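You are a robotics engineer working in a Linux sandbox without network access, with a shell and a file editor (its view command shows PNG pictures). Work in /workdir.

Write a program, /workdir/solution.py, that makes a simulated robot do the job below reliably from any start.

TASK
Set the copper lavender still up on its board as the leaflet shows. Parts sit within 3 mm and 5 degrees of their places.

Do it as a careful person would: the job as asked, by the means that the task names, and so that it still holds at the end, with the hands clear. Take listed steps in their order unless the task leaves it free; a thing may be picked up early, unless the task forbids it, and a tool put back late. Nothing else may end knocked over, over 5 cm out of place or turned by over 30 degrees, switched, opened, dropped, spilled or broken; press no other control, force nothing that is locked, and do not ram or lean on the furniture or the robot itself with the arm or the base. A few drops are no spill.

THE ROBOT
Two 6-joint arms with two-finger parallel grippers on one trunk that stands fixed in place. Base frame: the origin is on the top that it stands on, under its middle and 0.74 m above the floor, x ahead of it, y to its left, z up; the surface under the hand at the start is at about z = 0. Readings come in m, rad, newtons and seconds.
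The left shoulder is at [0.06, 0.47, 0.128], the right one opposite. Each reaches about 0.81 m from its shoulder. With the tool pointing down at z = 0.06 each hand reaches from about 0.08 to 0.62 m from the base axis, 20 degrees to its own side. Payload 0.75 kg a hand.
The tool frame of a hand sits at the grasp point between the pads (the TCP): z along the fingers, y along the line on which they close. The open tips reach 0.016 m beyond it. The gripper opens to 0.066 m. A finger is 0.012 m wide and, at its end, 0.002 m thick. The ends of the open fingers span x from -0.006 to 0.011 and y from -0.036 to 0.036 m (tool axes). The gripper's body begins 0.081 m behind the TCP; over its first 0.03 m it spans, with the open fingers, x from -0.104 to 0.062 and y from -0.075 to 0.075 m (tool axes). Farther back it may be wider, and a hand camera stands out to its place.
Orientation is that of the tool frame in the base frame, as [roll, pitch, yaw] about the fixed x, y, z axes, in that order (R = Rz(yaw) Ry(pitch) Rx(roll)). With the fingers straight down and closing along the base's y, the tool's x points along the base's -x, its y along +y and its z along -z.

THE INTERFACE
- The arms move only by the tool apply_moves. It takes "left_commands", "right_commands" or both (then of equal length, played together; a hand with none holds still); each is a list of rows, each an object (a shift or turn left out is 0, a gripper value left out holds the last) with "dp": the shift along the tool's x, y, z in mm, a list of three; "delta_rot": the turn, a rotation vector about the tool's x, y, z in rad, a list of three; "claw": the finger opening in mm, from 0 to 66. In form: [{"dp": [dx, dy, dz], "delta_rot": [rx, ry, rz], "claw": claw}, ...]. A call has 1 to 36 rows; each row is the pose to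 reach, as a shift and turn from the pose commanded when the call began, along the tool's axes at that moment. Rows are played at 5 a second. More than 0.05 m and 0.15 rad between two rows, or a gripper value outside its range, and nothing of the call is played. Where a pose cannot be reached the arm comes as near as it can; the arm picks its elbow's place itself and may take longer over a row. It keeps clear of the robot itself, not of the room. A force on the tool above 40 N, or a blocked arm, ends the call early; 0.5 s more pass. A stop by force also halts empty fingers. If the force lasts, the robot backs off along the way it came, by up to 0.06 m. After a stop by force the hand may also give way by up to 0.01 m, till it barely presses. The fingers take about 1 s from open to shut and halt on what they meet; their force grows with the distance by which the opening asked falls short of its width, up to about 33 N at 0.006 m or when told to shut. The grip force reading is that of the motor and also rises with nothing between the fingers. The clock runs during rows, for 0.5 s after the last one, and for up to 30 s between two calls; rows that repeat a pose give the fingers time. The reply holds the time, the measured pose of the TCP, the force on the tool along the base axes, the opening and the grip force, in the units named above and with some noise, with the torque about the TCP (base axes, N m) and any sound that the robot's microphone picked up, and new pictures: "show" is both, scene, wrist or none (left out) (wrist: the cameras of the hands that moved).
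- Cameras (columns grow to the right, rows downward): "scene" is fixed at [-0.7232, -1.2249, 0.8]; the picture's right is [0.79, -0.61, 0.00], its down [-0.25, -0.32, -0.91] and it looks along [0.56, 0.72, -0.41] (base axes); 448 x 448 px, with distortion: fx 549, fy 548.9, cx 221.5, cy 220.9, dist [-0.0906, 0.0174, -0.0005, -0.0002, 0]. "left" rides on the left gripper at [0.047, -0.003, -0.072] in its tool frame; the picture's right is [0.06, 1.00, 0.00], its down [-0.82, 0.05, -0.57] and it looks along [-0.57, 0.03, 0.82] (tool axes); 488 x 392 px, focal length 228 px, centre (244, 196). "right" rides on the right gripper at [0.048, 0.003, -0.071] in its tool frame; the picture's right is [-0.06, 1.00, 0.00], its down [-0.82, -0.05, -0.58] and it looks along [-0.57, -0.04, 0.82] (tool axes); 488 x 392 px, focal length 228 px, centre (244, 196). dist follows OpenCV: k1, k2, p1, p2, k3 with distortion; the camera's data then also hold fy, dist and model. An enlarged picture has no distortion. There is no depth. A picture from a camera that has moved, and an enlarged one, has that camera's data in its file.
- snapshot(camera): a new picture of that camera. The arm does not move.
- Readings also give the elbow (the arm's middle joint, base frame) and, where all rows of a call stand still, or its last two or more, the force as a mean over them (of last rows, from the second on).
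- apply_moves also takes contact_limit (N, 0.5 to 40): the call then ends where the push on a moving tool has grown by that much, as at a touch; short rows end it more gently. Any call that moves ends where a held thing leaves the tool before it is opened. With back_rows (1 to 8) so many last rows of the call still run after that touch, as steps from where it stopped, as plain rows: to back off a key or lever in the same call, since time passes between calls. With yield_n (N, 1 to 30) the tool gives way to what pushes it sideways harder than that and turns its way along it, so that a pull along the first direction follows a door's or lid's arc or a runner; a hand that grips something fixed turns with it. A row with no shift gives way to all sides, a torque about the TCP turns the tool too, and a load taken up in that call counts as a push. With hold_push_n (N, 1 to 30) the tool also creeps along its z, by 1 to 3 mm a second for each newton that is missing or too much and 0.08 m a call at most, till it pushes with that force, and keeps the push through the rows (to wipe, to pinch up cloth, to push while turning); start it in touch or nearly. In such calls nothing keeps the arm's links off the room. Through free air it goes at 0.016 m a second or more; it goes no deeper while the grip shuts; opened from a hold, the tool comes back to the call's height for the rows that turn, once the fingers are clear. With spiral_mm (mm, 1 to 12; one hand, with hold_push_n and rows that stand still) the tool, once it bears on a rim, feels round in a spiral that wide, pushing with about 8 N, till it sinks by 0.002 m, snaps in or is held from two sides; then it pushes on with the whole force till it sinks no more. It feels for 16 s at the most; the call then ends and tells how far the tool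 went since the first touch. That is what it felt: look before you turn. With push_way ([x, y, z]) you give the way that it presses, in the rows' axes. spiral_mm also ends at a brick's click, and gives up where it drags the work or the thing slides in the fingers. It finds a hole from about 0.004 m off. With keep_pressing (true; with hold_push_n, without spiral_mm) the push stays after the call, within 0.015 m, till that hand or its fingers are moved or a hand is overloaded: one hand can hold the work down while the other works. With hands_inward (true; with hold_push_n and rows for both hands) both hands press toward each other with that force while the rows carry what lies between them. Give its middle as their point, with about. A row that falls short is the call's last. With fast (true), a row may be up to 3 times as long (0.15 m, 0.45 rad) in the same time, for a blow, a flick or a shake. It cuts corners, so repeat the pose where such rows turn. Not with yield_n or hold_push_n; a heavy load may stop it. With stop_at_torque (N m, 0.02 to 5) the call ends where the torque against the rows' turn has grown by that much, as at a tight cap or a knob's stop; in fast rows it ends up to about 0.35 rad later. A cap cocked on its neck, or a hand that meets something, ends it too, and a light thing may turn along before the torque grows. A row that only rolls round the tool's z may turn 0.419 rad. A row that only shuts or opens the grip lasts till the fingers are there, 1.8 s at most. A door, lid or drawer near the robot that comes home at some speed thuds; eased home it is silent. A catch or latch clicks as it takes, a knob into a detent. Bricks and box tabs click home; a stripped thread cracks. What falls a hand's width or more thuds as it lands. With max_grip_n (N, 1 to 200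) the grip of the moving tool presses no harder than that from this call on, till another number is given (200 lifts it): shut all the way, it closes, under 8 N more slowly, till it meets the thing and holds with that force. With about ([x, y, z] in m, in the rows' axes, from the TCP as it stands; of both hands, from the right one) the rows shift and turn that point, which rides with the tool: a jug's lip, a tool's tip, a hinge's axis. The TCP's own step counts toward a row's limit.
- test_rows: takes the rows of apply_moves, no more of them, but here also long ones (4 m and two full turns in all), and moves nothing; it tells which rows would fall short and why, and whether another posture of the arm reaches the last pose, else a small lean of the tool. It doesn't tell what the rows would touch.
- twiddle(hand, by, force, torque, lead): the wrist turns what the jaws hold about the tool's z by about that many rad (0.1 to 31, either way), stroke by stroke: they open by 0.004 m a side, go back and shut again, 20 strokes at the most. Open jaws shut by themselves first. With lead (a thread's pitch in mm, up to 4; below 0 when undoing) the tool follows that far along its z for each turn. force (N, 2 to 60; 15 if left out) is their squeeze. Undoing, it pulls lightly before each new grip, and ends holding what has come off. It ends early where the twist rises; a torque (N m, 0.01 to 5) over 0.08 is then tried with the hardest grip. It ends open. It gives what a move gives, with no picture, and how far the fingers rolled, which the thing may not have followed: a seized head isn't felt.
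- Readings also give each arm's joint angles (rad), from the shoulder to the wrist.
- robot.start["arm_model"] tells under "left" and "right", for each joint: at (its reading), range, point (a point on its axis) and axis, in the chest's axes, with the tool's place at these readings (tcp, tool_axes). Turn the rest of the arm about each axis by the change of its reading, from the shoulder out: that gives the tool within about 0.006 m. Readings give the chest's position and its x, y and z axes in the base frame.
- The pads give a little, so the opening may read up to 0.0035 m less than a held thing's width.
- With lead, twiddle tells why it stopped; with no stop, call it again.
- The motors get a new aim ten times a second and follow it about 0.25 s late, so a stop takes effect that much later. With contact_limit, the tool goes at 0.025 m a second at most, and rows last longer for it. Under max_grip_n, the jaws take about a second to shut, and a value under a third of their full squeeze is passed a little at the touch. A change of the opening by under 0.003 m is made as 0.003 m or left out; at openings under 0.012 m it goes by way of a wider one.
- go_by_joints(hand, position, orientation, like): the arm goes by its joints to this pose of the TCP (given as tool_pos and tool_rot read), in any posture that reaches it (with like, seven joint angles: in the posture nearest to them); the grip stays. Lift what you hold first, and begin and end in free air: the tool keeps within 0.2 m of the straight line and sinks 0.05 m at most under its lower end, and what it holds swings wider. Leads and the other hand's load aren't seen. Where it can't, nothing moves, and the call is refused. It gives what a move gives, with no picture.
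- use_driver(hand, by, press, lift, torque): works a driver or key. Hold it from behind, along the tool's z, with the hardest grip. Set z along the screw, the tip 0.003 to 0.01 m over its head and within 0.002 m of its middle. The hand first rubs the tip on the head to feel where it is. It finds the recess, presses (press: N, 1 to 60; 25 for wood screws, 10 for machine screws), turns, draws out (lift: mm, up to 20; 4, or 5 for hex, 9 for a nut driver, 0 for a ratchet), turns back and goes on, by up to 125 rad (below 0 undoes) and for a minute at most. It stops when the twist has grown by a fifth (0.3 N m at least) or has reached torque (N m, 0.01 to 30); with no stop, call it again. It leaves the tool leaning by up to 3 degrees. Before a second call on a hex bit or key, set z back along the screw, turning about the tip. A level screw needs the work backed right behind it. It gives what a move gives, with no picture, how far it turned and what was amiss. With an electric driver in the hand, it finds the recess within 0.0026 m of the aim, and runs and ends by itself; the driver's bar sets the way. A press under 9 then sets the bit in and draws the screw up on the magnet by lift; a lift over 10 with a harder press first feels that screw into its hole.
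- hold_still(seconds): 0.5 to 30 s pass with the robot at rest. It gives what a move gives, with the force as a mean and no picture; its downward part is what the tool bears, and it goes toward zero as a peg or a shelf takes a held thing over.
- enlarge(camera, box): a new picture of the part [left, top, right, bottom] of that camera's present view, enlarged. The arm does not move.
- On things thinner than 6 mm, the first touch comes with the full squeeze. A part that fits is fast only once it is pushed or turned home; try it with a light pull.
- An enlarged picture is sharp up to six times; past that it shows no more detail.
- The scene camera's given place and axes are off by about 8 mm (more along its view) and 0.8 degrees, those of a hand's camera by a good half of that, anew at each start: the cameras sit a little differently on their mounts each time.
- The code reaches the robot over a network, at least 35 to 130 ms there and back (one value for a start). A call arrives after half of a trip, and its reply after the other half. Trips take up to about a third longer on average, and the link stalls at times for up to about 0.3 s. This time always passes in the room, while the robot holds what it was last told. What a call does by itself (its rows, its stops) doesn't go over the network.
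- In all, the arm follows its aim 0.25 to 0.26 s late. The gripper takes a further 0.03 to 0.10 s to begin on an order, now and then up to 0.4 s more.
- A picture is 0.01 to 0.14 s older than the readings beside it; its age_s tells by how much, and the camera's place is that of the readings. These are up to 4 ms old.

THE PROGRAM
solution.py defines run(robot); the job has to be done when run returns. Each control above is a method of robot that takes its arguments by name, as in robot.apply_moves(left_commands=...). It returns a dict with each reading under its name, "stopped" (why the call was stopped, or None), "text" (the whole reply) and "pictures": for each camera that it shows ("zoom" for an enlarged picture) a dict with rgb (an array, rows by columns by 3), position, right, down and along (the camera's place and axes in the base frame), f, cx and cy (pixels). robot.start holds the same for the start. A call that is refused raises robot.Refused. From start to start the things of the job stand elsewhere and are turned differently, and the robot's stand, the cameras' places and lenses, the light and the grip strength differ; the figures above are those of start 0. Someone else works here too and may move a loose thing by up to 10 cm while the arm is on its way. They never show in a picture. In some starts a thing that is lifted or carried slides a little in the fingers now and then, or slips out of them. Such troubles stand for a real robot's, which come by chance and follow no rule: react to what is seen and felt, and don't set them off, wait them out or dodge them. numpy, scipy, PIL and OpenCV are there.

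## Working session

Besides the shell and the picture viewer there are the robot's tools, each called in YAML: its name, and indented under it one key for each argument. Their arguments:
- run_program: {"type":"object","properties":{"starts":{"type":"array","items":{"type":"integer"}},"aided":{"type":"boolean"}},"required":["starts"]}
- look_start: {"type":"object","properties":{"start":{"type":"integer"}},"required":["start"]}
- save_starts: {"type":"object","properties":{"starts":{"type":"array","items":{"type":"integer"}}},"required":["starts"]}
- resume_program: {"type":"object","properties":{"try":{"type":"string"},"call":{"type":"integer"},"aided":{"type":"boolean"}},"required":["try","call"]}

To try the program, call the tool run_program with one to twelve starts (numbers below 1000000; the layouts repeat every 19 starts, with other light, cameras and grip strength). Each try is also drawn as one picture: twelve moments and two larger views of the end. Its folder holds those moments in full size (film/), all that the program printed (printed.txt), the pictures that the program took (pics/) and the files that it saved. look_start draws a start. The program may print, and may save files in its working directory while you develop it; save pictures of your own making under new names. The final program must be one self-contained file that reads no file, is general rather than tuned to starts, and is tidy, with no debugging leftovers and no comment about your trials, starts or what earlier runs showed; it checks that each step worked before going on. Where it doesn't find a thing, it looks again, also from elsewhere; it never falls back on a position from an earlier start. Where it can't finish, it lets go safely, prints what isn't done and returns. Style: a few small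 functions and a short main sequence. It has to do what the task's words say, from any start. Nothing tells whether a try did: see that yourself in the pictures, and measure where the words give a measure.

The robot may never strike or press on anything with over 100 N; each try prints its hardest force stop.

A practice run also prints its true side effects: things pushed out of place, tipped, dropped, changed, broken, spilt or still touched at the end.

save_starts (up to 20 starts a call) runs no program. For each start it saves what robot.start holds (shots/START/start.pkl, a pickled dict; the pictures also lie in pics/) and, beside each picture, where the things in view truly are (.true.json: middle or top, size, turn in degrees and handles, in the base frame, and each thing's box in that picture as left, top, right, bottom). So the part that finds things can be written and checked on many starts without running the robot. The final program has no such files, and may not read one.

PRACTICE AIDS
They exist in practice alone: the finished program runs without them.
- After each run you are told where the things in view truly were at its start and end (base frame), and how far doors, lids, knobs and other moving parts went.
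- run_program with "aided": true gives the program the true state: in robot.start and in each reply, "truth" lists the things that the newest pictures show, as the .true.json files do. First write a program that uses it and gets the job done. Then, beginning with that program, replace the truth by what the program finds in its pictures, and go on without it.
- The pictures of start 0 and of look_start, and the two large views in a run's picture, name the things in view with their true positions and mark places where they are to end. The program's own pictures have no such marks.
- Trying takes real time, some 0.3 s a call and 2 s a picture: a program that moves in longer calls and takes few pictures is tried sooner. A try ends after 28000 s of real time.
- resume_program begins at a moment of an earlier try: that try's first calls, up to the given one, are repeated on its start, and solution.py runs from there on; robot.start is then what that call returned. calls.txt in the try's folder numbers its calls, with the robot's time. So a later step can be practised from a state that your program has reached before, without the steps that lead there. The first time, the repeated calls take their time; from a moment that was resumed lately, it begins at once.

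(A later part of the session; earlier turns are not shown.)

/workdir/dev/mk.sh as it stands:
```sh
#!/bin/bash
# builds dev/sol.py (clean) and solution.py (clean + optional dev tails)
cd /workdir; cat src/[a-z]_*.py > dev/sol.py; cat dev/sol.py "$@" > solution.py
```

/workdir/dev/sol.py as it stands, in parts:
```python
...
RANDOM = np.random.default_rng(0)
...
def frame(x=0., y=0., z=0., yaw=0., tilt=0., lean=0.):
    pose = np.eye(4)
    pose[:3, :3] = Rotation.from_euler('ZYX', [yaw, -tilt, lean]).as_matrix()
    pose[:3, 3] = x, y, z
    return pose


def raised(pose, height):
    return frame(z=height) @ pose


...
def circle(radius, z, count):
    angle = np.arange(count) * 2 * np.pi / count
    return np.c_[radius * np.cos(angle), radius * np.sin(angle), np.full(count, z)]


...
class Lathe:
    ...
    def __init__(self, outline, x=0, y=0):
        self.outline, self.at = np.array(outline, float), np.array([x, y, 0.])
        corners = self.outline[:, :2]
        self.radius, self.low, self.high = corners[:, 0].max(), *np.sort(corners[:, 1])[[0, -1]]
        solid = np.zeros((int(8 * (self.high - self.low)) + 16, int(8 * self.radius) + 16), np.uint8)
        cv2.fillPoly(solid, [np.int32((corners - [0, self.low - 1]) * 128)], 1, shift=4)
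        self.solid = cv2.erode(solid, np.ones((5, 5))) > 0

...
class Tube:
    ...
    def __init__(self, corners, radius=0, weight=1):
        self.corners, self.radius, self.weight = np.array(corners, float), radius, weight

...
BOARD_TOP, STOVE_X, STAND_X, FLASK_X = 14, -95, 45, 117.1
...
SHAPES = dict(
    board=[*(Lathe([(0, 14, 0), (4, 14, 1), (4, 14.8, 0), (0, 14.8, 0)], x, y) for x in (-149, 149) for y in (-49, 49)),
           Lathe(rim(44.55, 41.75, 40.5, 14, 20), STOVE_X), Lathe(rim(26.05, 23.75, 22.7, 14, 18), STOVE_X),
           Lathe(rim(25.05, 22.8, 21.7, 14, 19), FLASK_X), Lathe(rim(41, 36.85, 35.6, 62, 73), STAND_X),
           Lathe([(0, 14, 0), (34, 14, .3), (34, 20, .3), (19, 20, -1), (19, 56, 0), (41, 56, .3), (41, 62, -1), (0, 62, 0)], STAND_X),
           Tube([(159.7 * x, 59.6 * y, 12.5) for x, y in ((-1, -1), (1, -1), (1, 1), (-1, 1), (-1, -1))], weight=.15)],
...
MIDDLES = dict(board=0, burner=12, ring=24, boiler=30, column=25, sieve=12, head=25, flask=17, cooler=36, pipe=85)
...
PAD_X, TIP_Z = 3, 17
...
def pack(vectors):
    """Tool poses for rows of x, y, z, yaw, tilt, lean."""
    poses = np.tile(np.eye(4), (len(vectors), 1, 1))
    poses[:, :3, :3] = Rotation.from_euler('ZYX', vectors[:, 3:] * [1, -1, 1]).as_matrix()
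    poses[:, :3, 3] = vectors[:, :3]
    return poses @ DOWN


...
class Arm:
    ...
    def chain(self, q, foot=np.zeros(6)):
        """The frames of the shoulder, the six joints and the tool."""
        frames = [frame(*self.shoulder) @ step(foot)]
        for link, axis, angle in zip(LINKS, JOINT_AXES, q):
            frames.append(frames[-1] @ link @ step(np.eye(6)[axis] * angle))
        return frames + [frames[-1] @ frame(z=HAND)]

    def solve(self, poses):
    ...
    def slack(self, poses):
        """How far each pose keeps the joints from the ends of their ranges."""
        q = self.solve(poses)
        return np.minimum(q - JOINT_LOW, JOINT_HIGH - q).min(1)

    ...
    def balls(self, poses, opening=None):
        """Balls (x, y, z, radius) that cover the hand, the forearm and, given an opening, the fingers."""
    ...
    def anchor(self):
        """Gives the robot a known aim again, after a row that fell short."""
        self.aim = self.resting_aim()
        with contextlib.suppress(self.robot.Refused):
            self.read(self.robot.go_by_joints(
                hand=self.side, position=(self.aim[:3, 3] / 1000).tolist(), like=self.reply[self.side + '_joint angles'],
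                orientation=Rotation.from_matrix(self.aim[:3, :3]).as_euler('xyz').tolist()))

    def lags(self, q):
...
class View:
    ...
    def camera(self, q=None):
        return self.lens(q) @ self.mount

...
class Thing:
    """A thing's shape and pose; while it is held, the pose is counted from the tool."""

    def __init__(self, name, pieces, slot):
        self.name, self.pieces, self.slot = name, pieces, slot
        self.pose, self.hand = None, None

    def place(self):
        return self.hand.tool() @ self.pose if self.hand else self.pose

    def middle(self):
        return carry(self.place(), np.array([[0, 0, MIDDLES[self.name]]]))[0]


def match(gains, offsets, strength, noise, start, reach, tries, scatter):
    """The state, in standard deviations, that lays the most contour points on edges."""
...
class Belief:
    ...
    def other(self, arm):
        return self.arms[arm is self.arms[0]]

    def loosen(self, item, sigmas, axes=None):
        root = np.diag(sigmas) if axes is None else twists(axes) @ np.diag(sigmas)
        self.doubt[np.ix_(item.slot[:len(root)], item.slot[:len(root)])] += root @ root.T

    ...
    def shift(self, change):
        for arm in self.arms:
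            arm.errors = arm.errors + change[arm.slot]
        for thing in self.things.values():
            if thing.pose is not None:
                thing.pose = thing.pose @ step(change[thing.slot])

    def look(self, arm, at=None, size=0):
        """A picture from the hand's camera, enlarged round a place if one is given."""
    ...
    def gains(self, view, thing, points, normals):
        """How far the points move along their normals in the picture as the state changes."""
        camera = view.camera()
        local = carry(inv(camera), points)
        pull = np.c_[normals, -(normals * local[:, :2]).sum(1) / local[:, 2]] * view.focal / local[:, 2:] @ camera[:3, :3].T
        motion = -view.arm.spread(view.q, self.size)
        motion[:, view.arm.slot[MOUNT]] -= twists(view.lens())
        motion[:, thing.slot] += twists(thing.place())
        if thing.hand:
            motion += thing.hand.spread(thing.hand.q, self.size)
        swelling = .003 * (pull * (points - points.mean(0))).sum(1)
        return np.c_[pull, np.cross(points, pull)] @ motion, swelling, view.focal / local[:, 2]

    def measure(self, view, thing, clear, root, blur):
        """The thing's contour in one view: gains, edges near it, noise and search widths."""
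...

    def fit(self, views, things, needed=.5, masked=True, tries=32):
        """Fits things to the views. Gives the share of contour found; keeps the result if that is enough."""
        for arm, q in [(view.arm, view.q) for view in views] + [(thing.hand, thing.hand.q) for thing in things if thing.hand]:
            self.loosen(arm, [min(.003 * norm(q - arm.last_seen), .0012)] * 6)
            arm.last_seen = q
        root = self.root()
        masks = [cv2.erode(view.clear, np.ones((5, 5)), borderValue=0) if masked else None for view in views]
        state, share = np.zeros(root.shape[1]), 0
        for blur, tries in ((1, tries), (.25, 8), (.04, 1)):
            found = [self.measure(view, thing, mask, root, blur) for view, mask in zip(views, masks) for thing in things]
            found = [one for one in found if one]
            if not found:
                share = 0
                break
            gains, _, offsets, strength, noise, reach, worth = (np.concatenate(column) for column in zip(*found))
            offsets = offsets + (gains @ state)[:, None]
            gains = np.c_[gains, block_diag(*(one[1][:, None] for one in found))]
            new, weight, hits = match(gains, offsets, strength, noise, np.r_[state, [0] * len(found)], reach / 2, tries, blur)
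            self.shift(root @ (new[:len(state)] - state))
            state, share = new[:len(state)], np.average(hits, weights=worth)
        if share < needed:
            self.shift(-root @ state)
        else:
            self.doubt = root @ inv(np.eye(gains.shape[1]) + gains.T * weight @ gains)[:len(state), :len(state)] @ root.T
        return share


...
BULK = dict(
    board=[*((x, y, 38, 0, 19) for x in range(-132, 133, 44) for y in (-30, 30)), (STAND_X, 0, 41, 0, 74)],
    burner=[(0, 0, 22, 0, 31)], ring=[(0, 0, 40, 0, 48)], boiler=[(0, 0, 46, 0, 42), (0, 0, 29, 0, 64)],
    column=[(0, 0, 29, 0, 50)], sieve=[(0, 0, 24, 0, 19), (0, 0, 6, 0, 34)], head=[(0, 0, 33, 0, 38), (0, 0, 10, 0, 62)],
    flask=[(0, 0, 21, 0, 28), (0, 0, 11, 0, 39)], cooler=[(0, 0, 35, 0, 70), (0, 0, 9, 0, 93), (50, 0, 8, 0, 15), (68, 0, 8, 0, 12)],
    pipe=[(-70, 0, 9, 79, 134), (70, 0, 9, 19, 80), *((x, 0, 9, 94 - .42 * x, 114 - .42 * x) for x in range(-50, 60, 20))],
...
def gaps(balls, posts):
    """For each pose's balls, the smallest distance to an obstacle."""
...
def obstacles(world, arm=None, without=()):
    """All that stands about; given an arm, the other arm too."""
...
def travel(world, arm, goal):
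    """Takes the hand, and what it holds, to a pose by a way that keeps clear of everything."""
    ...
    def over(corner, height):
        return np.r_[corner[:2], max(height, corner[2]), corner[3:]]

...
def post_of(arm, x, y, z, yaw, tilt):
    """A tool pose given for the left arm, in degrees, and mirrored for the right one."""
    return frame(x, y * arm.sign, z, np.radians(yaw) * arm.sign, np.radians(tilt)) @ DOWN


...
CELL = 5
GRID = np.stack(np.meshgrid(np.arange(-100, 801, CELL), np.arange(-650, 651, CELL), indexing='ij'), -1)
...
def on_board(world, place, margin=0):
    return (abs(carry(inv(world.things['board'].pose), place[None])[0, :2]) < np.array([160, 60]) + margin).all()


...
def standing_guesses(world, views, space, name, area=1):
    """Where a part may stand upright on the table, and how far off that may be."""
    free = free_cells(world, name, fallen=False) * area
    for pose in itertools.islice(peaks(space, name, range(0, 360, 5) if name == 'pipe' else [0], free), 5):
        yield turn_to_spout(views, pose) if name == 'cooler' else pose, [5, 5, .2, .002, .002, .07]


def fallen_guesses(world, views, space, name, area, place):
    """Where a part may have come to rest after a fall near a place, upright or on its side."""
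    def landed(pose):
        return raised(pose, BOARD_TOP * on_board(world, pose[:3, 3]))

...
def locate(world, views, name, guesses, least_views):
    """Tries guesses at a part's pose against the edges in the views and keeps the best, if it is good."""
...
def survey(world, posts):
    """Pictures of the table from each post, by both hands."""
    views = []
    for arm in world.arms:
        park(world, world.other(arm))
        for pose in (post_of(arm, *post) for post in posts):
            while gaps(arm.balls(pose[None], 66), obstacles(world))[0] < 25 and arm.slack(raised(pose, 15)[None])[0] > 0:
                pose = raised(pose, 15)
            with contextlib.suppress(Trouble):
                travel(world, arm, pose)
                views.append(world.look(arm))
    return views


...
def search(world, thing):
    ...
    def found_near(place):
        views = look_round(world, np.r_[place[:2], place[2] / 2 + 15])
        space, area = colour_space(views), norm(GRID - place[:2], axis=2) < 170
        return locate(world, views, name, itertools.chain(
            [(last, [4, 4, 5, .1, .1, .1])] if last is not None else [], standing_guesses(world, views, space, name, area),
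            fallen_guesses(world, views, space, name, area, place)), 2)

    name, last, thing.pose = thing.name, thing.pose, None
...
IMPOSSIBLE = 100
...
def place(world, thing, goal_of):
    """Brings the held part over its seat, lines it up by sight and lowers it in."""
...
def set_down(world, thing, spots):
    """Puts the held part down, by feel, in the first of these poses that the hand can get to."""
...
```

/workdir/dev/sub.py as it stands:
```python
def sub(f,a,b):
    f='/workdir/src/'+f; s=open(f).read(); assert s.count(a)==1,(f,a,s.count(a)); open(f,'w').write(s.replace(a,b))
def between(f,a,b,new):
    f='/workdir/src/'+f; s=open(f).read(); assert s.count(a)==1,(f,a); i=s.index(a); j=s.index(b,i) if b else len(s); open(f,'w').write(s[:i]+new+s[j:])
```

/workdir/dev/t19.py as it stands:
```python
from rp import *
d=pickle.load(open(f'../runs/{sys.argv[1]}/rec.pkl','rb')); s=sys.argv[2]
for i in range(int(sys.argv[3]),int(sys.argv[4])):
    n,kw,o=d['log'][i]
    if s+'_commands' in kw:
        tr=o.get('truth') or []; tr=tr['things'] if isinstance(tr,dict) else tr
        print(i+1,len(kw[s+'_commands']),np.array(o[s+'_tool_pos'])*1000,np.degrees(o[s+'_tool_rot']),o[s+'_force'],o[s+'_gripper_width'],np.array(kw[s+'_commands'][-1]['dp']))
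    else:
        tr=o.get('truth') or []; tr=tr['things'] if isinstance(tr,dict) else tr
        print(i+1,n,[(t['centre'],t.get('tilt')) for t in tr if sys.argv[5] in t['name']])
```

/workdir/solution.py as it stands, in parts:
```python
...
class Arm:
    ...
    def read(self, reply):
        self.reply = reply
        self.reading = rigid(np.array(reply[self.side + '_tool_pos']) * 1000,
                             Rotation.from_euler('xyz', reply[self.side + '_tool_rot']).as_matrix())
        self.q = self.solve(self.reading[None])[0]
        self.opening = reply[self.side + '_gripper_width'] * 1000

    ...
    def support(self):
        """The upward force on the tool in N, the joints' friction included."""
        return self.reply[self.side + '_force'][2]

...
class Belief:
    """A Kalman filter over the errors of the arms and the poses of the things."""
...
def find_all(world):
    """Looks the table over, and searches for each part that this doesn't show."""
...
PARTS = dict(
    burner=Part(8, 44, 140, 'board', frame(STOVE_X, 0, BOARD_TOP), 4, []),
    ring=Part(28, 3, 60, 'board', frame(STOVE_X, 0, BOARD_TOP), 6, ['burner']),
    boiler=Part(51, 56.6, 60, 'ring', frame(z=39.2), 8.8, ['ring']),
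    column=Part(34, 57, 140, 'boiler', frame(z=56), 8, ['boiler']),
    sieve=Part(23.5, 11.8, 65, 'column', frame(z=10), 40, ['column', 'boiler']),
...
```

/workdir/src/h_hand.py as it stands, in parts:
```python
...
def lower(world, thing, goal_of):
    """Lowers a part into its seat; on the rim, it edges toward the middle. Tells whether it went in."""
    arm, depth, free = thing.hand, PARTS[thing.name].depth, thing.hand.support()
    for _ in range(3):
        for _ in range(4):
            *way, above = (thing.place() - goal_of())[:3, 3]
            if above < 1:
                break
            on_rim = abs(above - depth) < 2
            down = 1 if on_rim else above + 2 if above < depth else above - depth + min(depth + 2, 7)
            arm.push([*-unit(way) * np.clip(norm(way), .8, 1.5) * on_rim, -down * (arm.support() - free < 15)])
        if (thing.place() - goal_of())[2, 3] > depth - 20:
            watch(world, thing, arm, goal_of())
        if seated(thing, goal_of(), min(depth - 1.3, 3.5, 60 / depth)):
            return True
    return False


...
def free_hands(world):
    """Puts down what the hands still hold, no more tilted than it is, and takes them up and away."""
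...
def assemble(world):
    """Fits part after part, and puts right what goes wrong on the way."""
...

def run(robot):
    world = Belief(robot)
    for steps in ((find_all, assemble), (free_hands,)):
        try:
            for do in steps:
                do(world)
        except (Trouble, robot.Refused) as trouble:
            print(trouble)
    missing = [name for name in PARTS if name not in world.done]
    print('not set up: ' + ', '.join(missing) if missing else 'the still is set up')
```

View /workdir/runs/026_start106/film.png

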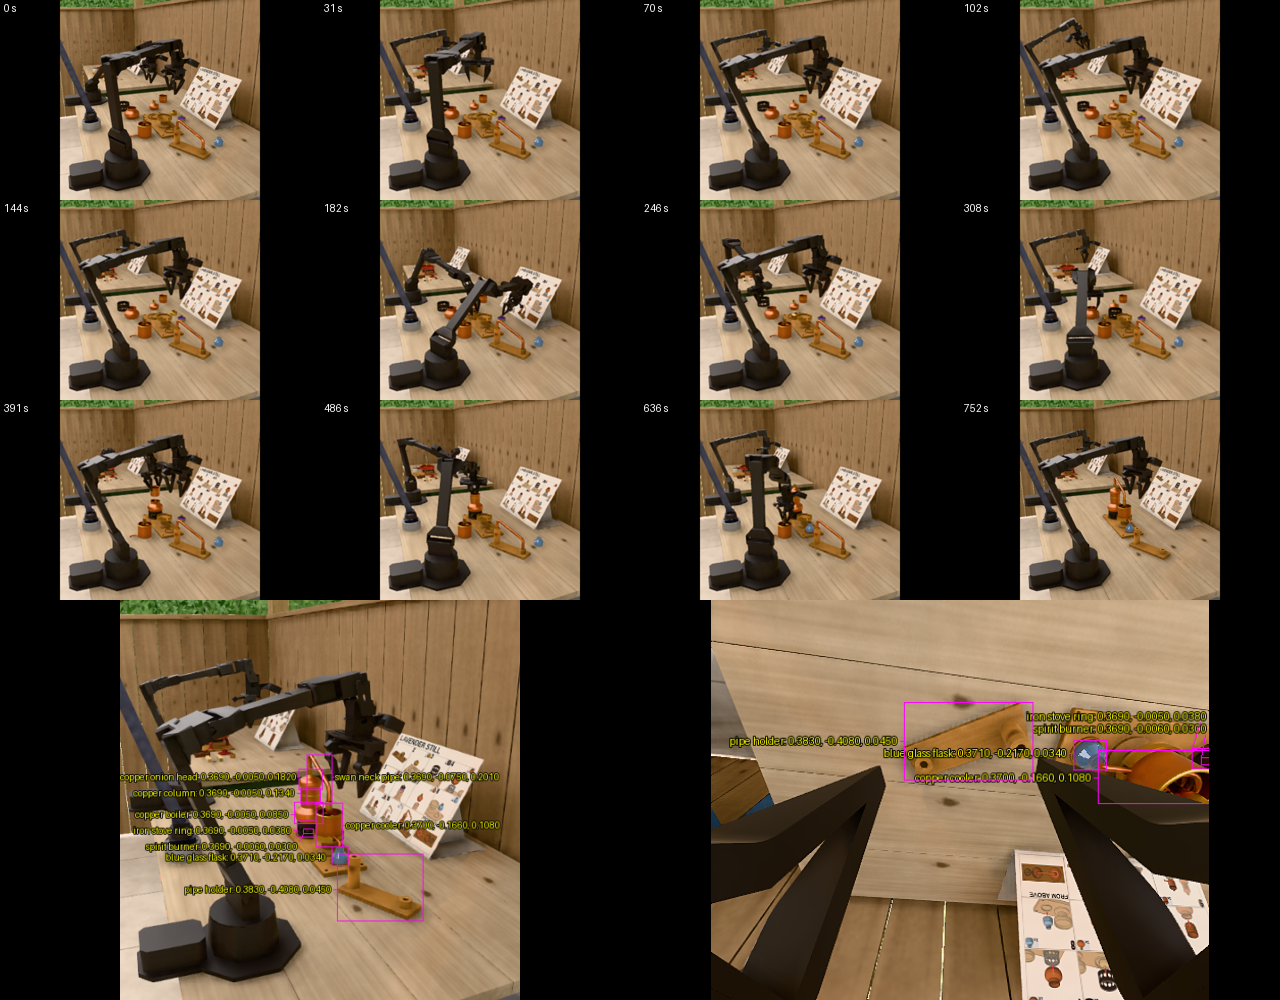

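```bash
cd /workdir/dev; sed -n '/plan_move  sieve/,/plan_move  head/p' ../runs/026_start69/log.txt | cut -c1-200 | tail -14; python3 t19.py 026_start69 left 190 207 column;  sed -n '/plan_move  sieve/,/plan_move  head/p' ../runs/026_start85/log.txt | cut -c1-200 | tail -16; python3 t19.py 026_start85 left 252 269 column
```

```text
186   post [327.48 -78.37 249.2   72.15  60.79   0.24]
188   fit sieve 0.92 at [370.95  46.4  193.21] d [-0.11 -0.21  2.78] [-0.2  0.3  0.1]
190   reach 2 [-0.9  1.1  4.2] [-0.2  0.5  3.8] turn [ 0.2 -0.2 -0.2]
192   fit sieve 0.93 at [371.8   46.14 171.84] d [-0.45  0.79 -1.13] [ 0.2  0.1 -0. ]
196   reach 4 [ 1.1 -0.1 -4.4] [-0.   0.7  4.1] [ 0.1  0.1 -3.3] [-0.1 -0.   1.2] turn [ 0.1 -0.3  0.1]
196 lower  sieve 
198   TRUTH column [370.  44. 134.] -> [369.  44. 139.] -90.0 {'tilt': 5, 'foot_top_z': [0.111, 0.167]}
199   TRUTH column [369.  44. 139.] -> [370.  44. 134.] -90.0 {'tilt': 0, 'foot_top_z': [0.109, 0.159]}
200   seated sieve True [-0.28 -0.7   0.67] [-0.9 -2.   0. ] support 6.8
200 let_go  left  
205   fit sieve 0.89 at [371.82  45.   118.85] d [ 0.05  0.89 -0.97] [1.8 0.5 0.1]
205   seated sieve True [-0.03  0.47 -0.3 ] [ 0.8 -1.8 -0. ] support 
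205 move_part  head 
205 plan_move  head  
191 snapshot [([0.37, 0.044, 0.134], 0)]
192 enlarge [([0.37, 0.044, 0.134], 0)]
193 9 [372.   48.4 197.9] [179.22  19.31 128.29] [0.7, -1.3, 3.7] 0.0104 [ 5.99 -1.26 27.16]
194 12 [370.6  49.6 206.4] [179.28  19.88 128.4 ] [9.0, -12.7, 4.6] 0.0104 [ -4.24  -0.17 -23.99]
195 9 [370.9  48.7 199. ] [179.28  19.42 128.29] [2.1, -2.8, 5.5] 0.0104 [ 5.32 -0.6  23.57]
196 11 [370.6  48.9 203.5] [179.39  19.82 128.4 ] [10.2, -13.3, 5.5] 0.0104 [ -4.62   0.3  -23.25]
197 9 [370.1  49.  191. ] [179.39  19.94 128.29] [9.3, -13.3, 3.2] 0.0104 [ 4.76 -0.09 12.32]
198 20 [369.9  49.3 163.7] [179.51  20.8  128.34] [7.2, -8.9, 6.2] 0.0104 [12.87 -0.25 33.31]
199 7 [369.2  50.4 160.5] [179.62  21.49 128.51] [5.6, -5.8, 4.2] 0.0104 [ 3.06 -0.06  7.91]
200 5 [369.5  49.5 157.8] [179.74  21.77 128.51] [4.7, -6.7, 6.8] 0.0104 [ 1.93 -0.04  4.98]
201 4 [369.5  49.6 157.7] [179.51  21.83 128.63] [3.0, -5.5, 2.1] 0.0104 [-3.34  0.1  -7.55]
202 4 [369.6  49.2 158. ] [179.62  22.   128.57] [2.9, -3.9, 2.4] 0.0184 [ 0. -0.  0.]
203 19 [351.6  73.2 229.2] [179.28  22.57 128.63] [0.3, 0.5, -7.5] 0.0184 [ -2.87   0.07 -89.11]
204 snapshot [([0.369, 0.044, 0.134], 0)]
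205 enlarge [([0.369, 0.044, 0.134], 0)]
206 apply_moves [([0.369, 0.044, 0.134], 0)]
207 11 [189.7  30.7 110.8] [179.11  13.92 109.21] [1.9, -2.0, 5.1] 0.0184 [ 118.64 -154.3    98.75]
245 place  sieve 
246 look_out  right    
248   post [307.92 -32.52 249.4   84.38  60.89  -0.04]
250   fit sieve 0.91 at [324.65  97.08 186.51] d [-0.7   1.36  0.81] [0.3 0.5 0.1]
251   reach 1 [ 0.3 -0.6  1.8] turn [-0.1 -0.1  0. ]
253   fit sieve 0.94 at [324.66  92.77 170.59] d [ 0.5  -0.06 -0.11] [ 0.5 -0.2 -0.2]
259   reach 6 [ 0.2  0.9 -2.6] [-0.5 -0.   1.9] [-0.6  0.3  1.3] [0.7 0.3 1. ] [ 0.3  0.6 -0.5] [-0.2 -0.2 -0.8] turn [ 0.  -0.4 -0.1]
259 lower  sieve 
263   seated sieve True [ 2.48 -4.87  1.4 ] [-1.2 -1.2  0. ] support 18.3
263 let_go  left  
265   TRUTH column [322.  92. 135.] -> [320.  95. 134.] -138.0 {'tilt': 0, 'foot_top_z': [0.109, 0.159]}
265   TRUTH sieve [322.  91. 137.] -> [320.  94. 136.] -20.0 {'tilt': 0, 'foot_top_z': [0.119, 0.153]}
268   fit sieve 0.81 at [327.44  89.42 116.07] d [ 0.56  0.43 -4.48] [1.7 0.2 0. ]
268   seated sieve True [ 5.57 -0.49 -3.04] [ 1.1 -0.3 -0. ] support 
268 move_part  head 
268 plan_move  head  
253 enlarge [([0.32, 0.094, 0.134], 0)]
254 9 [320.9  99.  199.1] [-179.39   24.98  132.12] [2.1, -3.5, 2.8] 0.0105 [3.27 0.59 4.75]
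255 12 [320.2  98.2 203.6] [-179.39   25.21  132.12] [0.3, -1.6, 4.8] 0.0105 [-0.97 -0.51 -1.14]
256 10 [320.2  98.5 203. ] [-179.22   24.98  132.12] [-0.3, -0.4, 3.5] 0.0105 [0.26 0.27 1.01]
257 10 [321.5  98.6 202.7] [-179.11   25.21  132.12] [0.3, -1.0, 4.4] 0.0105 [-0.12  0.19  0.82]
258 10 [321.   98.8 201.2] [-179.39   25.1   132.12] [0.9, -1.4, 4.6] 0.0105 [ 0.5  -1.11  0.39]
259 11 [320.5  98.1 200.9] [-179.22   25.21  132.18] [-0.6, 1.0, 2.8] 0.0105 [-0.37  0.17 -0.16]
260 8 [320.8  97.9 191.3] [-179.28   25.21  132.18] [0.4, -2.1, 4.3] 0.0105 [ 4.64  0.18 10.18]
261 21 [321.7  96.2 157.9] [-179.16   25.61  132.07] [0.7, -1.5, 11.9] 0.0105 [15.18  0.58 33.28]
262 4 [322.9  95.  158. ] [-179.22   26.3   132.12] [1.6, -2.7, 16.0] 0.0105 [1.33 0.05 2.91]
263 4 [323.2  94.6 158. ] [-179.22   26.7   132.12] [0.3, 0.0, 18.3] 0.0105 [1.4  0.05 3.06]
264 4 [323.1  94.7 158. ] [-179.22   26.7   132.12] [2.8, -2.5, 5.3] 0.0105 [ -8.42  -0.53 -12.48]
265 4 [323.1  95.  157.7] [-179.28   26.7   132.01] [3.1, -2.2, 3.1] 0.0185 [-0.  0.  0.]
266 18 [301.4 123.1 222.4] [-179.68   26.59  131.84] [1.9, -1.2, -5.6] 0.0185 [ -3.61   0.58 -86.79]
267 snapshot [([0.32, 0.095, 0.134], 0)]
268 enlarge [([0.32, 0.095, 0.134], 0)]
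269 apply_moves [([0.32, 0.095, 0.134], 0)]
```

```bash
cd /workdir/dev; python3 - <<'E'
from sub import *
sub('h_hand.py',"""            if above < 1:
                break
""","""            borne = arm.support() - free
            if above < (min(depth / 3, 3) if borne > 7 else 1):
                break
""")
sub('h_hand.py',"-down * (arm.support() - free < 15)])","-down * (borne < 15)])")
between('h_hand.py',"def run(robot):",None,'''@contextlib.contextmanager
def reported():
    """Prints what went wrong and goes on, so that the hands are freed in any case."""
    try:
        yield
    except Exception as trouble:
        print(trouble)


def run(robot):
    world = Belief(robot)
    with reported():
        find_all(world)
        assemble(world)
    with reported():
        free_hands(world)
    missing = [name for name in PARTS if name not in world.done]
    print('not set up: ' + ', '.join(missing) if missing else 'the still is set up')
''')
E
cd ..; bash dev/mk.sh; awk 'length>120{print FILENAME":"FNR": "length": "$0}' src/*.py | cut -c1-200; python3 -m pyflakes solution.py 2>&1 | head; python3 - <<'E'
import re,ast
s=open('/workdir/solution.py').read(); t=ast.parse(s)
names=set()
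for n in ast.walk(t):
    if isinstance(n,(ast.FunctionDef,ast.ClassDef)): names.add(n.name)
for n in t.body:
    if isinstance(n,ast.Assign):
        for x in ast.walk(n.targets[0]):
            if isinstance(x,ast.Name): names.add(x.id)
print([n for n in names if len(re.findall(r'\b'+n+r'\b',s))<2])
print(sorted(((n.end_lineno-n.lineno+1,n.name) for n in ast.walk(t) if isinstance(n,ast.FunctionDef)),reverse=True)[:12])
E
```

```text
src/b_shapes.py:8: 126:     return [(9, high - 16, 1), (9, high, 1), (7.45, high, 1), (5.35, high - 2.1, 1), (5.35, high - 12, -1), (0, high - 12, 0)]
src/b_shapes.py:35: 135:            Lathe([(0, 14, 0), (34, 14, .3), (34, 20, .3), (19, 20, -1), (19, 56, 0), (41, 56, .3), (41, 62, -1), (0, 62, 0)], STAND_X),
src/b_shapes.py:47: 127:     head=[Lathe([(0, 0, 0), (24.2, 0, 1), (24.2, 8, 0), (28.5, 8, 1), (30.4, 12, 0), (31.9, 16, 0), (32.5, 20, 0), (32, 24, 0),
src/b_shapes.py:49: 134:     flask=[Lathe([(0, 0, 0), (21, 0, 1), (21, 19.7, 0), (10.6, 30.8, .5), (10.6, 39, .7), (9.3, 39, .3), (9.3, 30, -1), (0, 30, 0)])],
src/c_arm.py:13: 121: ARM_SIGMAS = [.02, .008, .01, .045, .035, .04, .003, .004, .004, 4.5, 4.5, 4.5, .006, .006, .006, 3, 3, 2, .004, .004, 0]
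src/c_arm.py:100: 127:             local = np.vstack([local, [(PAD_X + x * (3.5 + up / 5), y * (opening / 2 + 1 + .27 * up), TIP_Z - up, 1.5 + up / 5)
src/c_arm.py:142: 121:                 hand=self.side, position=(self.aim[:3, 3] / 1000).tolist(), like=self.reply[self.side + '_joint angles'],
src/c_arm.py:172: 121:         vectors = [np.linspace(a, b, int(norm((b - a) * scale) / spacing) + 2)[1:] for a, b in zip(corners, corners[1:])]
src/d_see.py:61: 123:         return np.take_along_axis(offsets, best, 1), strength ** 2 / (strength ** 2 + 2.5 ** 2) * (1 + strength / 20) ** .5
src/d_see.py:81: 138:     gains, states = gains @ basis.T, start @ basis.T + RANDOM.normal(size=(tries, len(basis))) * scatter * (np.arange(tries) > 0)[:, None]
src/d_see.py:98: 127:         self.things = {name: Thing(name, pieces, np.arange(6) + 42 + 6 * k) for k, (name, pieces) in enumerate(SHAPES.items())}
src/d_see.py:174: 124:         pull = np.c_[normals, -(normals * local[:, :2]).sum(1) / local[:, 2]] * view.focal / local[:, 2:] @ camera[:3, :3].T
src/d_see.py:203: 126:         for arm, q in [(view.arm, view.q) for view in views] + [(thing.hand, thing.hand.q) for thing in things if thing.hand]:
src/d_see.py:210: 121:             found = [self.measure(view, thing, mask, root, blur) for view, mask in zip(views, masks) for thing in things]
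src/d_see.py:218: 126:             new, weight, hits = match(gains, offsets, strength, noise, np.r_[state, [0] * len(found)], reach / 2, tries, blur)
src/d_see.py:224: 121:             self.doubt = root @ inv(np.eye(gains.shape[1]) + gains.T * weight @ gains)[:len(state), :len(state)] @ root.T
src/e_plan.py:15: 121:     column=[(0, 0, 29, 0, 50)], sieve=[(0, 0, 24, 0, 19), (0, 0, 6, 0, 34)], head=[(0, 0, 33, 0, 38), (0, 0, 10, 0, 62)],
src/e_plan.py:16: 133:     flask=[(0, 0, 21, 0, 28), (0, 0, 11, 0, 39)], cooler=[(0, 0, 35, 0, 70), (0, 0, 9, 0, 93), (50, 0, 8, 0, 15), (68, 0, 8, 0, 12)],
src/e_plan.py:17: 123:     pipe=[(-70, 0, 9, 79, 134), (70, 0, 9, 19, 80), *((x, 0, 9, 94 - .42 * x, 114 - .42 * x) for x in range(-50, 60, 20))],
src/e_plan.py:106: 133:         ways.append([start, over(start, height), over(first, start[2]), first, second, over(second, end[2]), over(end, height), end])
src/f_find.py:14: 127:                 burner=[(22, 0), (22, 15), (8, 25)], sieve=[(23, 10), (22, 20)], flask=[(21, 0), (21, 20), (10, 31), (10, 39)])
src/f_find.py:55: 128:         return [np.eye(4)] + [frame(0, side * MIDDLES['pipe'], z, lean=side * np.pi / 2) for z in (7.5, 17) for side in (-1, 1)]
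src/f_find.py:138: 132:     for x, y, radius, low, _ in obstacles(world, without=['holder'] * (name == 'pipe') + ['board'] * (fallen and name != 'burner')):
src/f_find.py:140: 122:             cv2.circle(free, np.int32(((x, y) - GRID[0, 0]) / CELL + .5)[::-1].tolist(), int((radius + 14) / CELL), 0, -1)
src/f_find.py:188: 127:     nearby = [landed(frame(*place[:2] + shift)) for shift in sorted(itertools.product(range(-45, 46, 15), repeat=2), key=norm)]
src/f_find.py:229: 121:             while gaps(arm.balls(pose[None], 66), obstacles(world))[0] < 25 and arm.slack(raised(pose, 15)[None])[0] > 0:
src/f_find.py:284: 123:             [(last, [4, 4, 5, .1, .1, .1])] if last is not None else [], standing_guesses(world, views, space, name, area),
src/g_grasp.py:44: 121:                  @ frame(z=-11 if abs(roll) < 50 else 6 * tilt ** 2 - 2) for along in (-30, 0, 30) for flip in (0, np.pi)
src/g_grasp.py:59: 130:         cost += (np.maximum(.2 - slack, 0) / .12) ** 2 + IMPOSSIBLE * (slack < 0) + arm.solve(poses) ** 2 @ [0, 0, 0, .2, 0, .013]
src/h_hand.py:84: 124:     views = [world.look(arm)] + [world.look(world.other(arm), place, 140 - 40 * (thing.name == 'pipe')) for place in places]
src/h_hand.py:170: 121:             set_down(world, thing, [world.things['holder'].pose] * int(thing.name == 'pipe' and pose[2, 2] > .9) + spots)
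src/h_hand.py:207: 128:     strays = [thing for thing in todo[1:] if thing.pose is not None and on_board(world, thing.middle(), BULK[thing.name][0][2])]
python3.13: No module named pyflakes
[]
[(25, 'fit'), (23, 'travel'), (23, 'pick'), (22, 'place'), (21, 'lookouts'), (21, 'contour'), (20, 'routes'), (20, 'calibrate'), (19, 'play'), (18, 'peaks'), (18, 'locate'), (18, 'fallen_guesses')]
```

```bash
cd /workdir/dev; cp sol.py /tmp/sol_before.py; python3 - <<'E'
from sub import *
# shapes
sub('b_shapes.py',"""    return [(9, high - 16, 1), (9, high, 1), (7.45, high, 1), (5.35, high - 2.1, 1), (5.35, high - 12, -1), (0, high - 12, 0)]
""","""    return [(9, high - 16, 1), (9, high, 1), (7.45, high, 1), (5.35, high - 2.1, 1), (5.35, high - 12, -1),
            (0, high - 12, 0)]
""")
sub('b_shapes.py',"""(41, 56, .3), (41, 62, -1), (0, 62, 0)], STAND_X),""","""(41, 56, .3), (41, 62, -1),
                  (0, 62, 0)], STAND_X),""")
sub('b_shapes.py',"""(32.5, 20, 0), (32, 24, 0),
                 (30.3, 28, 0),""","""(32.5, 20, 0),
                 (32, 24, 0), (30.3, 28, 0),""")
sub('b_shapes.py',"""(9.3, 39, .3), (9.3, 30, -1), (0, 30, 0)])],""","""(9.3, 39, .3),
                  (9.3, 30, -1), (0, 30, 0)])],""")
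# arms
sub('c_arm.py',"""ARM_SIGMAS = [.02, .008, .01, .045, .035, .04, .003, .004, .004, 4.5, 4.5, 4.5, .006, .006, .006, 3, 3, 2, .004, .004, 0]
""","""ARM_SIGMAS = [.02, .008, .01, .045, .035, .04,  # how far off the joints' readings may be
              .003, .004, .004,                 # how much the arm may sag under its weight
              4.5, 4.5, 4.5, .006, .006, .006,  # how the camera may sit on its mount
              3, 3, 2, .004, .004, 0]           # how the arm may stand on the table
""")
sub('c_arm.py',"""            local = np.vstack([local, [(PAD_X + x * (3.5 + up / 5), y * (opening / 2 + 1 + .27 * up), TIP_Z - up, 1.5 + up / 5)
                                       for x in (-1, 1) for y in (-1, 1)]])
""","""            x, y, z, radius = 3.5 + up / 5, opening / 2 + 1 + .27 * up, TIP_Z - up, 1.5 + up / 5
            local = np.vstack([local, [(PAD_X + i * x, j * y, z, radius) for i in (-1, 1) for j in (-1, 1)]])
""")
sub('c_arm.py',"""        with contextlib.suppress(self.robot.Refused):
            self.read(self.robot.go_by_joints(
                hand=self.side, position=(self.aim[:3, 3] / 1000).tolist(), like=self.reply[self.side + '_joint angles'],
                orientation=Rotation.from_matrix(self.aim[:3, :3]).as_euler('xyz').tolist()))
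""","""        place, angles = self.aim[:3, 3] / 1000, Rotation.from_matrix(self.aim[:3, :3]).as_euler('xyz')
        with contextlib.suppress(self.robot.Refused):
            self.read(self.robot.go_by_joints(hand=self.side, position=place.tolist(), orientation=angles.tolist(),
                                              like=self.reply[self.side + '_joint angles']))
""")
sub('c_arm.py',"""        vectors = [np.linspace(a, b, int(norm((b - a) * scale) / spacing) + 2)[1:] for a, b in zip(corners, corners[1:])]
        return pack(np.vstack(vectors))
""","""        return pack(np.vstack([np.linspace(a, b, int(norm((b - a) * scale) / spacing) + 2)[1:]
                               for a, b in zip(corners, corners[1:])]))
""")
# seeing
sub('d_see.py',"""        return np.take_along_axis(offsets, best, 1), strength ** 2 / (strength ** 2 + 2.5 ** 2) * (1 + strength / 20) ** .5
""","""        strength = strength ** 2 / (strength ** 2 + 2.5 ** 2) * (1 + strength / 20) ** .5
        return np.take_along_axis(offsets, best, 1), strength
""")
sub('d_see.py',"""    gains, states = gains @ basis.T, start @ basis.T + RANDOM.normal(size=(tries, len(basis))) * scatter * (np.arange(tries) > 0)[:, None]
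""","""    gains = gains @ basis.T
    states = start @ basis.T + RANDOM.normal(size=(tries, len(basis))) * scatter * (np.arange(tries) > 0)[:, None]
""")
sub('d_see.py',"""        self.things = {name: Thing(name, pieces, np.arange(6) + 42 + 6 * k) for k, (name, pieces) in enumerate(SHAPES.items())}
""","""        self.things = {name: Thing(name, np.arange(6) + 42 + 6 * k) for k, name in enumerate(SHAPES)}
""")
sub('d_see.py',"""    def __init__(self, name, pieces, slot):
        self.name, self.pieces, self.slot = name, pieces, slot
""","""    def __init__(self, name, slot):
        self.name, self.pieces, self.slot = name, SHAPES[name], slot
""")
sub('d_see.py',"""        pull = np.c_[normals, -(normals * local[:, :2]).sum(1) / local[:, 2]] * view.focal / local[:, 2:] @ camera[:3, :3].T
""","""        scale = view.focal / local[:, 2]
        pull = np.c_[normals, -(normals * local[:, :2]).sum(1) / local[:, 2]] * scale[:, None] @ camera[:3, :3].T
""")
sub('d_see.py',"@ motion, swelling, view.focal / local[:, 2]","@ motion, swelling, scale")
between('d_see.py',"    def fit(self",None,'''    def drift(self, arm, q):
        """More doubt about an arm's errors, the farther it has moved since it was last measured."""
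        self.loosen(arm, [min(.003 * norm(q - arm.last_seen), .0012)] * 6)
        arm.last_seen = q

    def fit(self, views, things, needed=.5, masked=True, tries=32):
        """Fits things to the views. Gives the share of contour found; keeps the result if that is enough."""
        for view in views:
            self.drift(view.arm, view.q)
        for hand in (thing.hand for thing in things if thing.hand):
            self.drift(hand, hand.q)
        root = self.root()
        masks = [cv2.erode(view.clear, np.ones((5, 5)), borderValue=0) if masked else None for view in views]
        count = root.shape[1]
        state, share = np.zeros(count), 0
        for blur, tries in ((1, tries), (.25, 8), (.04, 1)):
            found = list(filter(None, (self.measure(view, thing, mask, root, blur)
                                       for view, mask in zip(views, masks) for thing in things)))
            if not found:
                share = 0
                break
            gains, _, offsets, strength, noise, reach, worth = (np.concatenate(column) for column in zip(*found))
            offsets, start = offsets + (gains @ state)[:, None], np.r_[state, [0] * len(found)]
            gains = np.c_[gains, block_diag(*(one[1][:, None] for one in found))]
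            new, weight, hits = match(gains, offsets, strength, noise, start, reach / 2, tries, blur)
            self.shift(root @ (new[:count] - state))
            state, share = new[:count], np.average(hits, weights=worth)
        if share < needed:
            self.shift(-root @ state)
        else:
            self.doubt = root @ inv(np.eye(gains.shape[1]) + gains.T * weight @ gains)[:count, :count] @ root.T
        return share
''')
# keeping clear
sub('e_plan.py',"""    column=[(0, 0, 29, 0, 50)], sieve=[(0, 0, 24, 0, 19), (0, 0, 6, 0, 34)], head=[(0, 0, 33, 0, 38), (0, 0, 10, 0, 62)],
    flask=[(0, 0, 21, 0, 28), (0, 0, 11, 0, 39)], cooler=[(0, 0, 35, 0, 70), (0, 0, 9, 0, 93), (50, 0, 8, 0, 15), (68, 0, 8, 0, 12)],
    pipe=[(-70, 0, 9, 79, 134), (70, 0, 9, 19, 80), *((x, 0, 9, 94 - .42 * x, 114 - .42 * x) for x in range(-50, 60, 20))],
""","""    column=[(0, 0, 29, 0, 50)], sieve=[(0, 0, 24, 0, 19), (0, 0, 6, 0, 34)],
    head=[(0, 0, 33, 0, 38), (0, 0, 10, 0, 62)], flask=[(0, 0, 21, 0, 28), (0, 0, 11, 0, 39)],
    cooler=[(0, 0, 35, 0, 70), (0, 0, 9, 0, 93), (50, 0, 8, 0, 15), (68, 0, 8, 0, 12)],
    pipe=[(-70, 0, 9, 79, 134), (70, 0, 9, 19, 80),
          *((x, 0, 9, 94 - .42 * x, 114 - .42 * x) for x in range(-50, 60, 20))],
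""")
sub('e_plan.py',"""first, second, over(second, end[2]), over(end, height), end])""","""first,
                     second, over(second, end[2]), over(end, height), end])""")
# finding
sub('f_find.py',"""sieve=[(23, 10), (22, 20)], flask=[(21, 0), (21, 20), (10, 31), (10, 39)])""","""sieve=[(23, 10), (22, 20)],
                flask=[(21, 0), (21, 20), (10, 31), (10, 39)])""")
sub('f_find.py',"""        return [np.eye(4)] + [frame(0, side * MIDDLES['pipe'], z, lean=side * np.pi / 2) for z in (7.5, 17) for side in (-1, 1)]
""","""        return [np.eye(4)] + [frame(0, side * MIDDLES['pipe'], z, lean=side * np.pi / 2)
                              for z in (7.5, 17) for side in (-1, 1)]
""")
sub('f_find.py',"""    for x, y, radius, low, _ in obstacles(world, without=['holder'] * (name == 'pipe') + ['board'] * (fallen and name != 'burner')):
        if 0 <= low + 1 < 30 and radius < 200:
            cv2.circle(free, np.int32(((x, y) - GRID[0, 0]) / CELL + .5)[::-1].tolist(), int((radius + 14) / CELL), 0, -1)
""","""    beneath = ['holder'] * (name == 'pipe') + ['board'] * (fallen and name != 'burner')
    for x, y, radius, low, _ in obstacles(world, without=beneath):
        if -1 <= low < 29 and radius < 200:
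            cell = np.int32(((x, y) - GRID[0, 0]) / CELL + .5)
            cv2.circle(free, cell[::-1].tolist(), int((radius + 14) / CELL), 0, -1)
""")
sub('f_find.py',"""    nearby = [landed(frame(*place[:2] + shift)) for shift in sorted(itertools.product(range(-45, 46, 15), repeat=2), key=norm)]
    for pose in likely + nearby:
""","""    shifts = sorted(itertools.product(range(-45, 46, 15), repeat=2), key=norm)
    for pose in likely + [landed(frame(*place[:2] + shift)) for shift in shifts]:
""")
sub('f_find.py',"""        for pose in (post_of(arm, *post) for post in posts):
            while gaps(arm.balls(pose[None], 66), obstacles(world))[0] < 25 and arm.slack(raised(pose, 15)[None])[0] > 0:
                pose = raised(pose, 15)
            with contextlib.suppress(Trouble):
                travel(world, arm, pose)
""","""        for spot in posts:
            poses = np.array([raised(post_of(arm, *spot), up) for up in range(0, 120, 15)])
            room = np.minimum(gaps(arm.balls(poses, 66), obstacles(world)), 25)
            with contextlib.suppress(Trouble):
                travel(world, arm, poses[np.argmax(room - 1000 * (arm.slack(poses) < 0))])
""")
sub('f_find.py',"""        return locate(world, views, name, itertools.chain(
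            [(last, [4, 4, 5, .1, .1, .1])] if last is not None else [], standing_guesses(world, views, space, name, area),
            fallen_guesses(world, views, space, name, area, place)), 2)
""","""        guesses = itertools.chain([(last, [4, 4, 5, .1, .1, .1])] if last is not None else [],
                                  standing_guesses(world, views, space, name, area),
                                  fallen_guesses(world, views, space, name, area, place))
        return locate(world, views, name, guesses, 2)
""")
# choosing poses
sub('g_grasp.py',"""                 @ frame(z=-11 if abs(roll) < 50 else 6 * tilt ** 2 - 2) for along in (-30, 0, 30) for flip in (0, np.pi)
""","""                 @ frame(z=-11 if abs(roll) < 50 else 6 * tilt ** 2 - 2)
                 for along in (-30, 0, 30) for flip in (0, np.pi)
""")
sub('g_grasp.py',"""        cost += (np.maximum(.2 - slack, 0) / .12) ** 2 + IMPOSSIBLE * (slack < 0) + arm.solve(poses) ** 2 @ [0, 0, 0, .2, 0, .013]
""","""        cost += (np.maximum(.2 - slack, 0) / .12) ** 2 + IMPOSSIBLE * (slack < 0)
        cost += arm.solve(poses) ** 2 @ [0, 0, 0, .2, 0, .013]
""")
# handling
sub('h_hand.py',"""    views = [world.look(arm)] + [world.look(world.other(arm), place, 140 - 40 * (thing.name == 'pipe')) for place in places]
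""","""    size = 100 if thing.name == 'pipe' else 140
    views = [world.look(arm)] + [world.look(world.other(arm), place, size) for place in places]
""")
sub('h_hand.py',"""            set_down(world, thing, [world.things['holder'].pose] * int(thing.name == 'pipe' and pose[2, 2] > .9) + spots)
""","""            if thing.name == 'pipe' and pose[2, 2] > .9 and world.things['holder'].pose is not None:
                spots.insert(0, world.things['holder'].pose)
            set_down(world, thing, spots)
""")
sub('h_hand.py',"""    strays = [thing for thing in todo[1:] if thing.pose is not None and on_board(world, thing.middle(), BULK[thing.name][0][2])]
""","""    strays = [thing for thing in todo[1:]
              if thing.pose is not None and on_board(world, thing.middle(), BULK[thing.name][0][2])]
""")
E
cd ..; bash dev/mk.sh; awk 'length>120{print FILENAME":"FNR": "length": "$0}' src/*.py | cut -c1-200; python3 -c "import ast;ast.parse(open('solution.py').read())"; grep -n -i -E "start [0-9]|trial|debug|earlier run|TODO" solution.py; wc -l solution.py
```

```text
1023:    thing, board, trials = world.things[name], world.things['board'], [(0, 0)]
1028:            trials.append((world.fit(near, [thing], needed=2, tries=120), len(trials), pose, sigmas, near))
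1030:        if max(trials)[0] > .91:
1032:    share, _, *best = max(trials)
1446:    todo = [world.things[name] for name in PARTS if name not in world.done]
1447:    strays = [thing for thing in todo[1:]
1449:    return [*strays[::-1], *todo][0], bool(strays)
1513 solution.py
```

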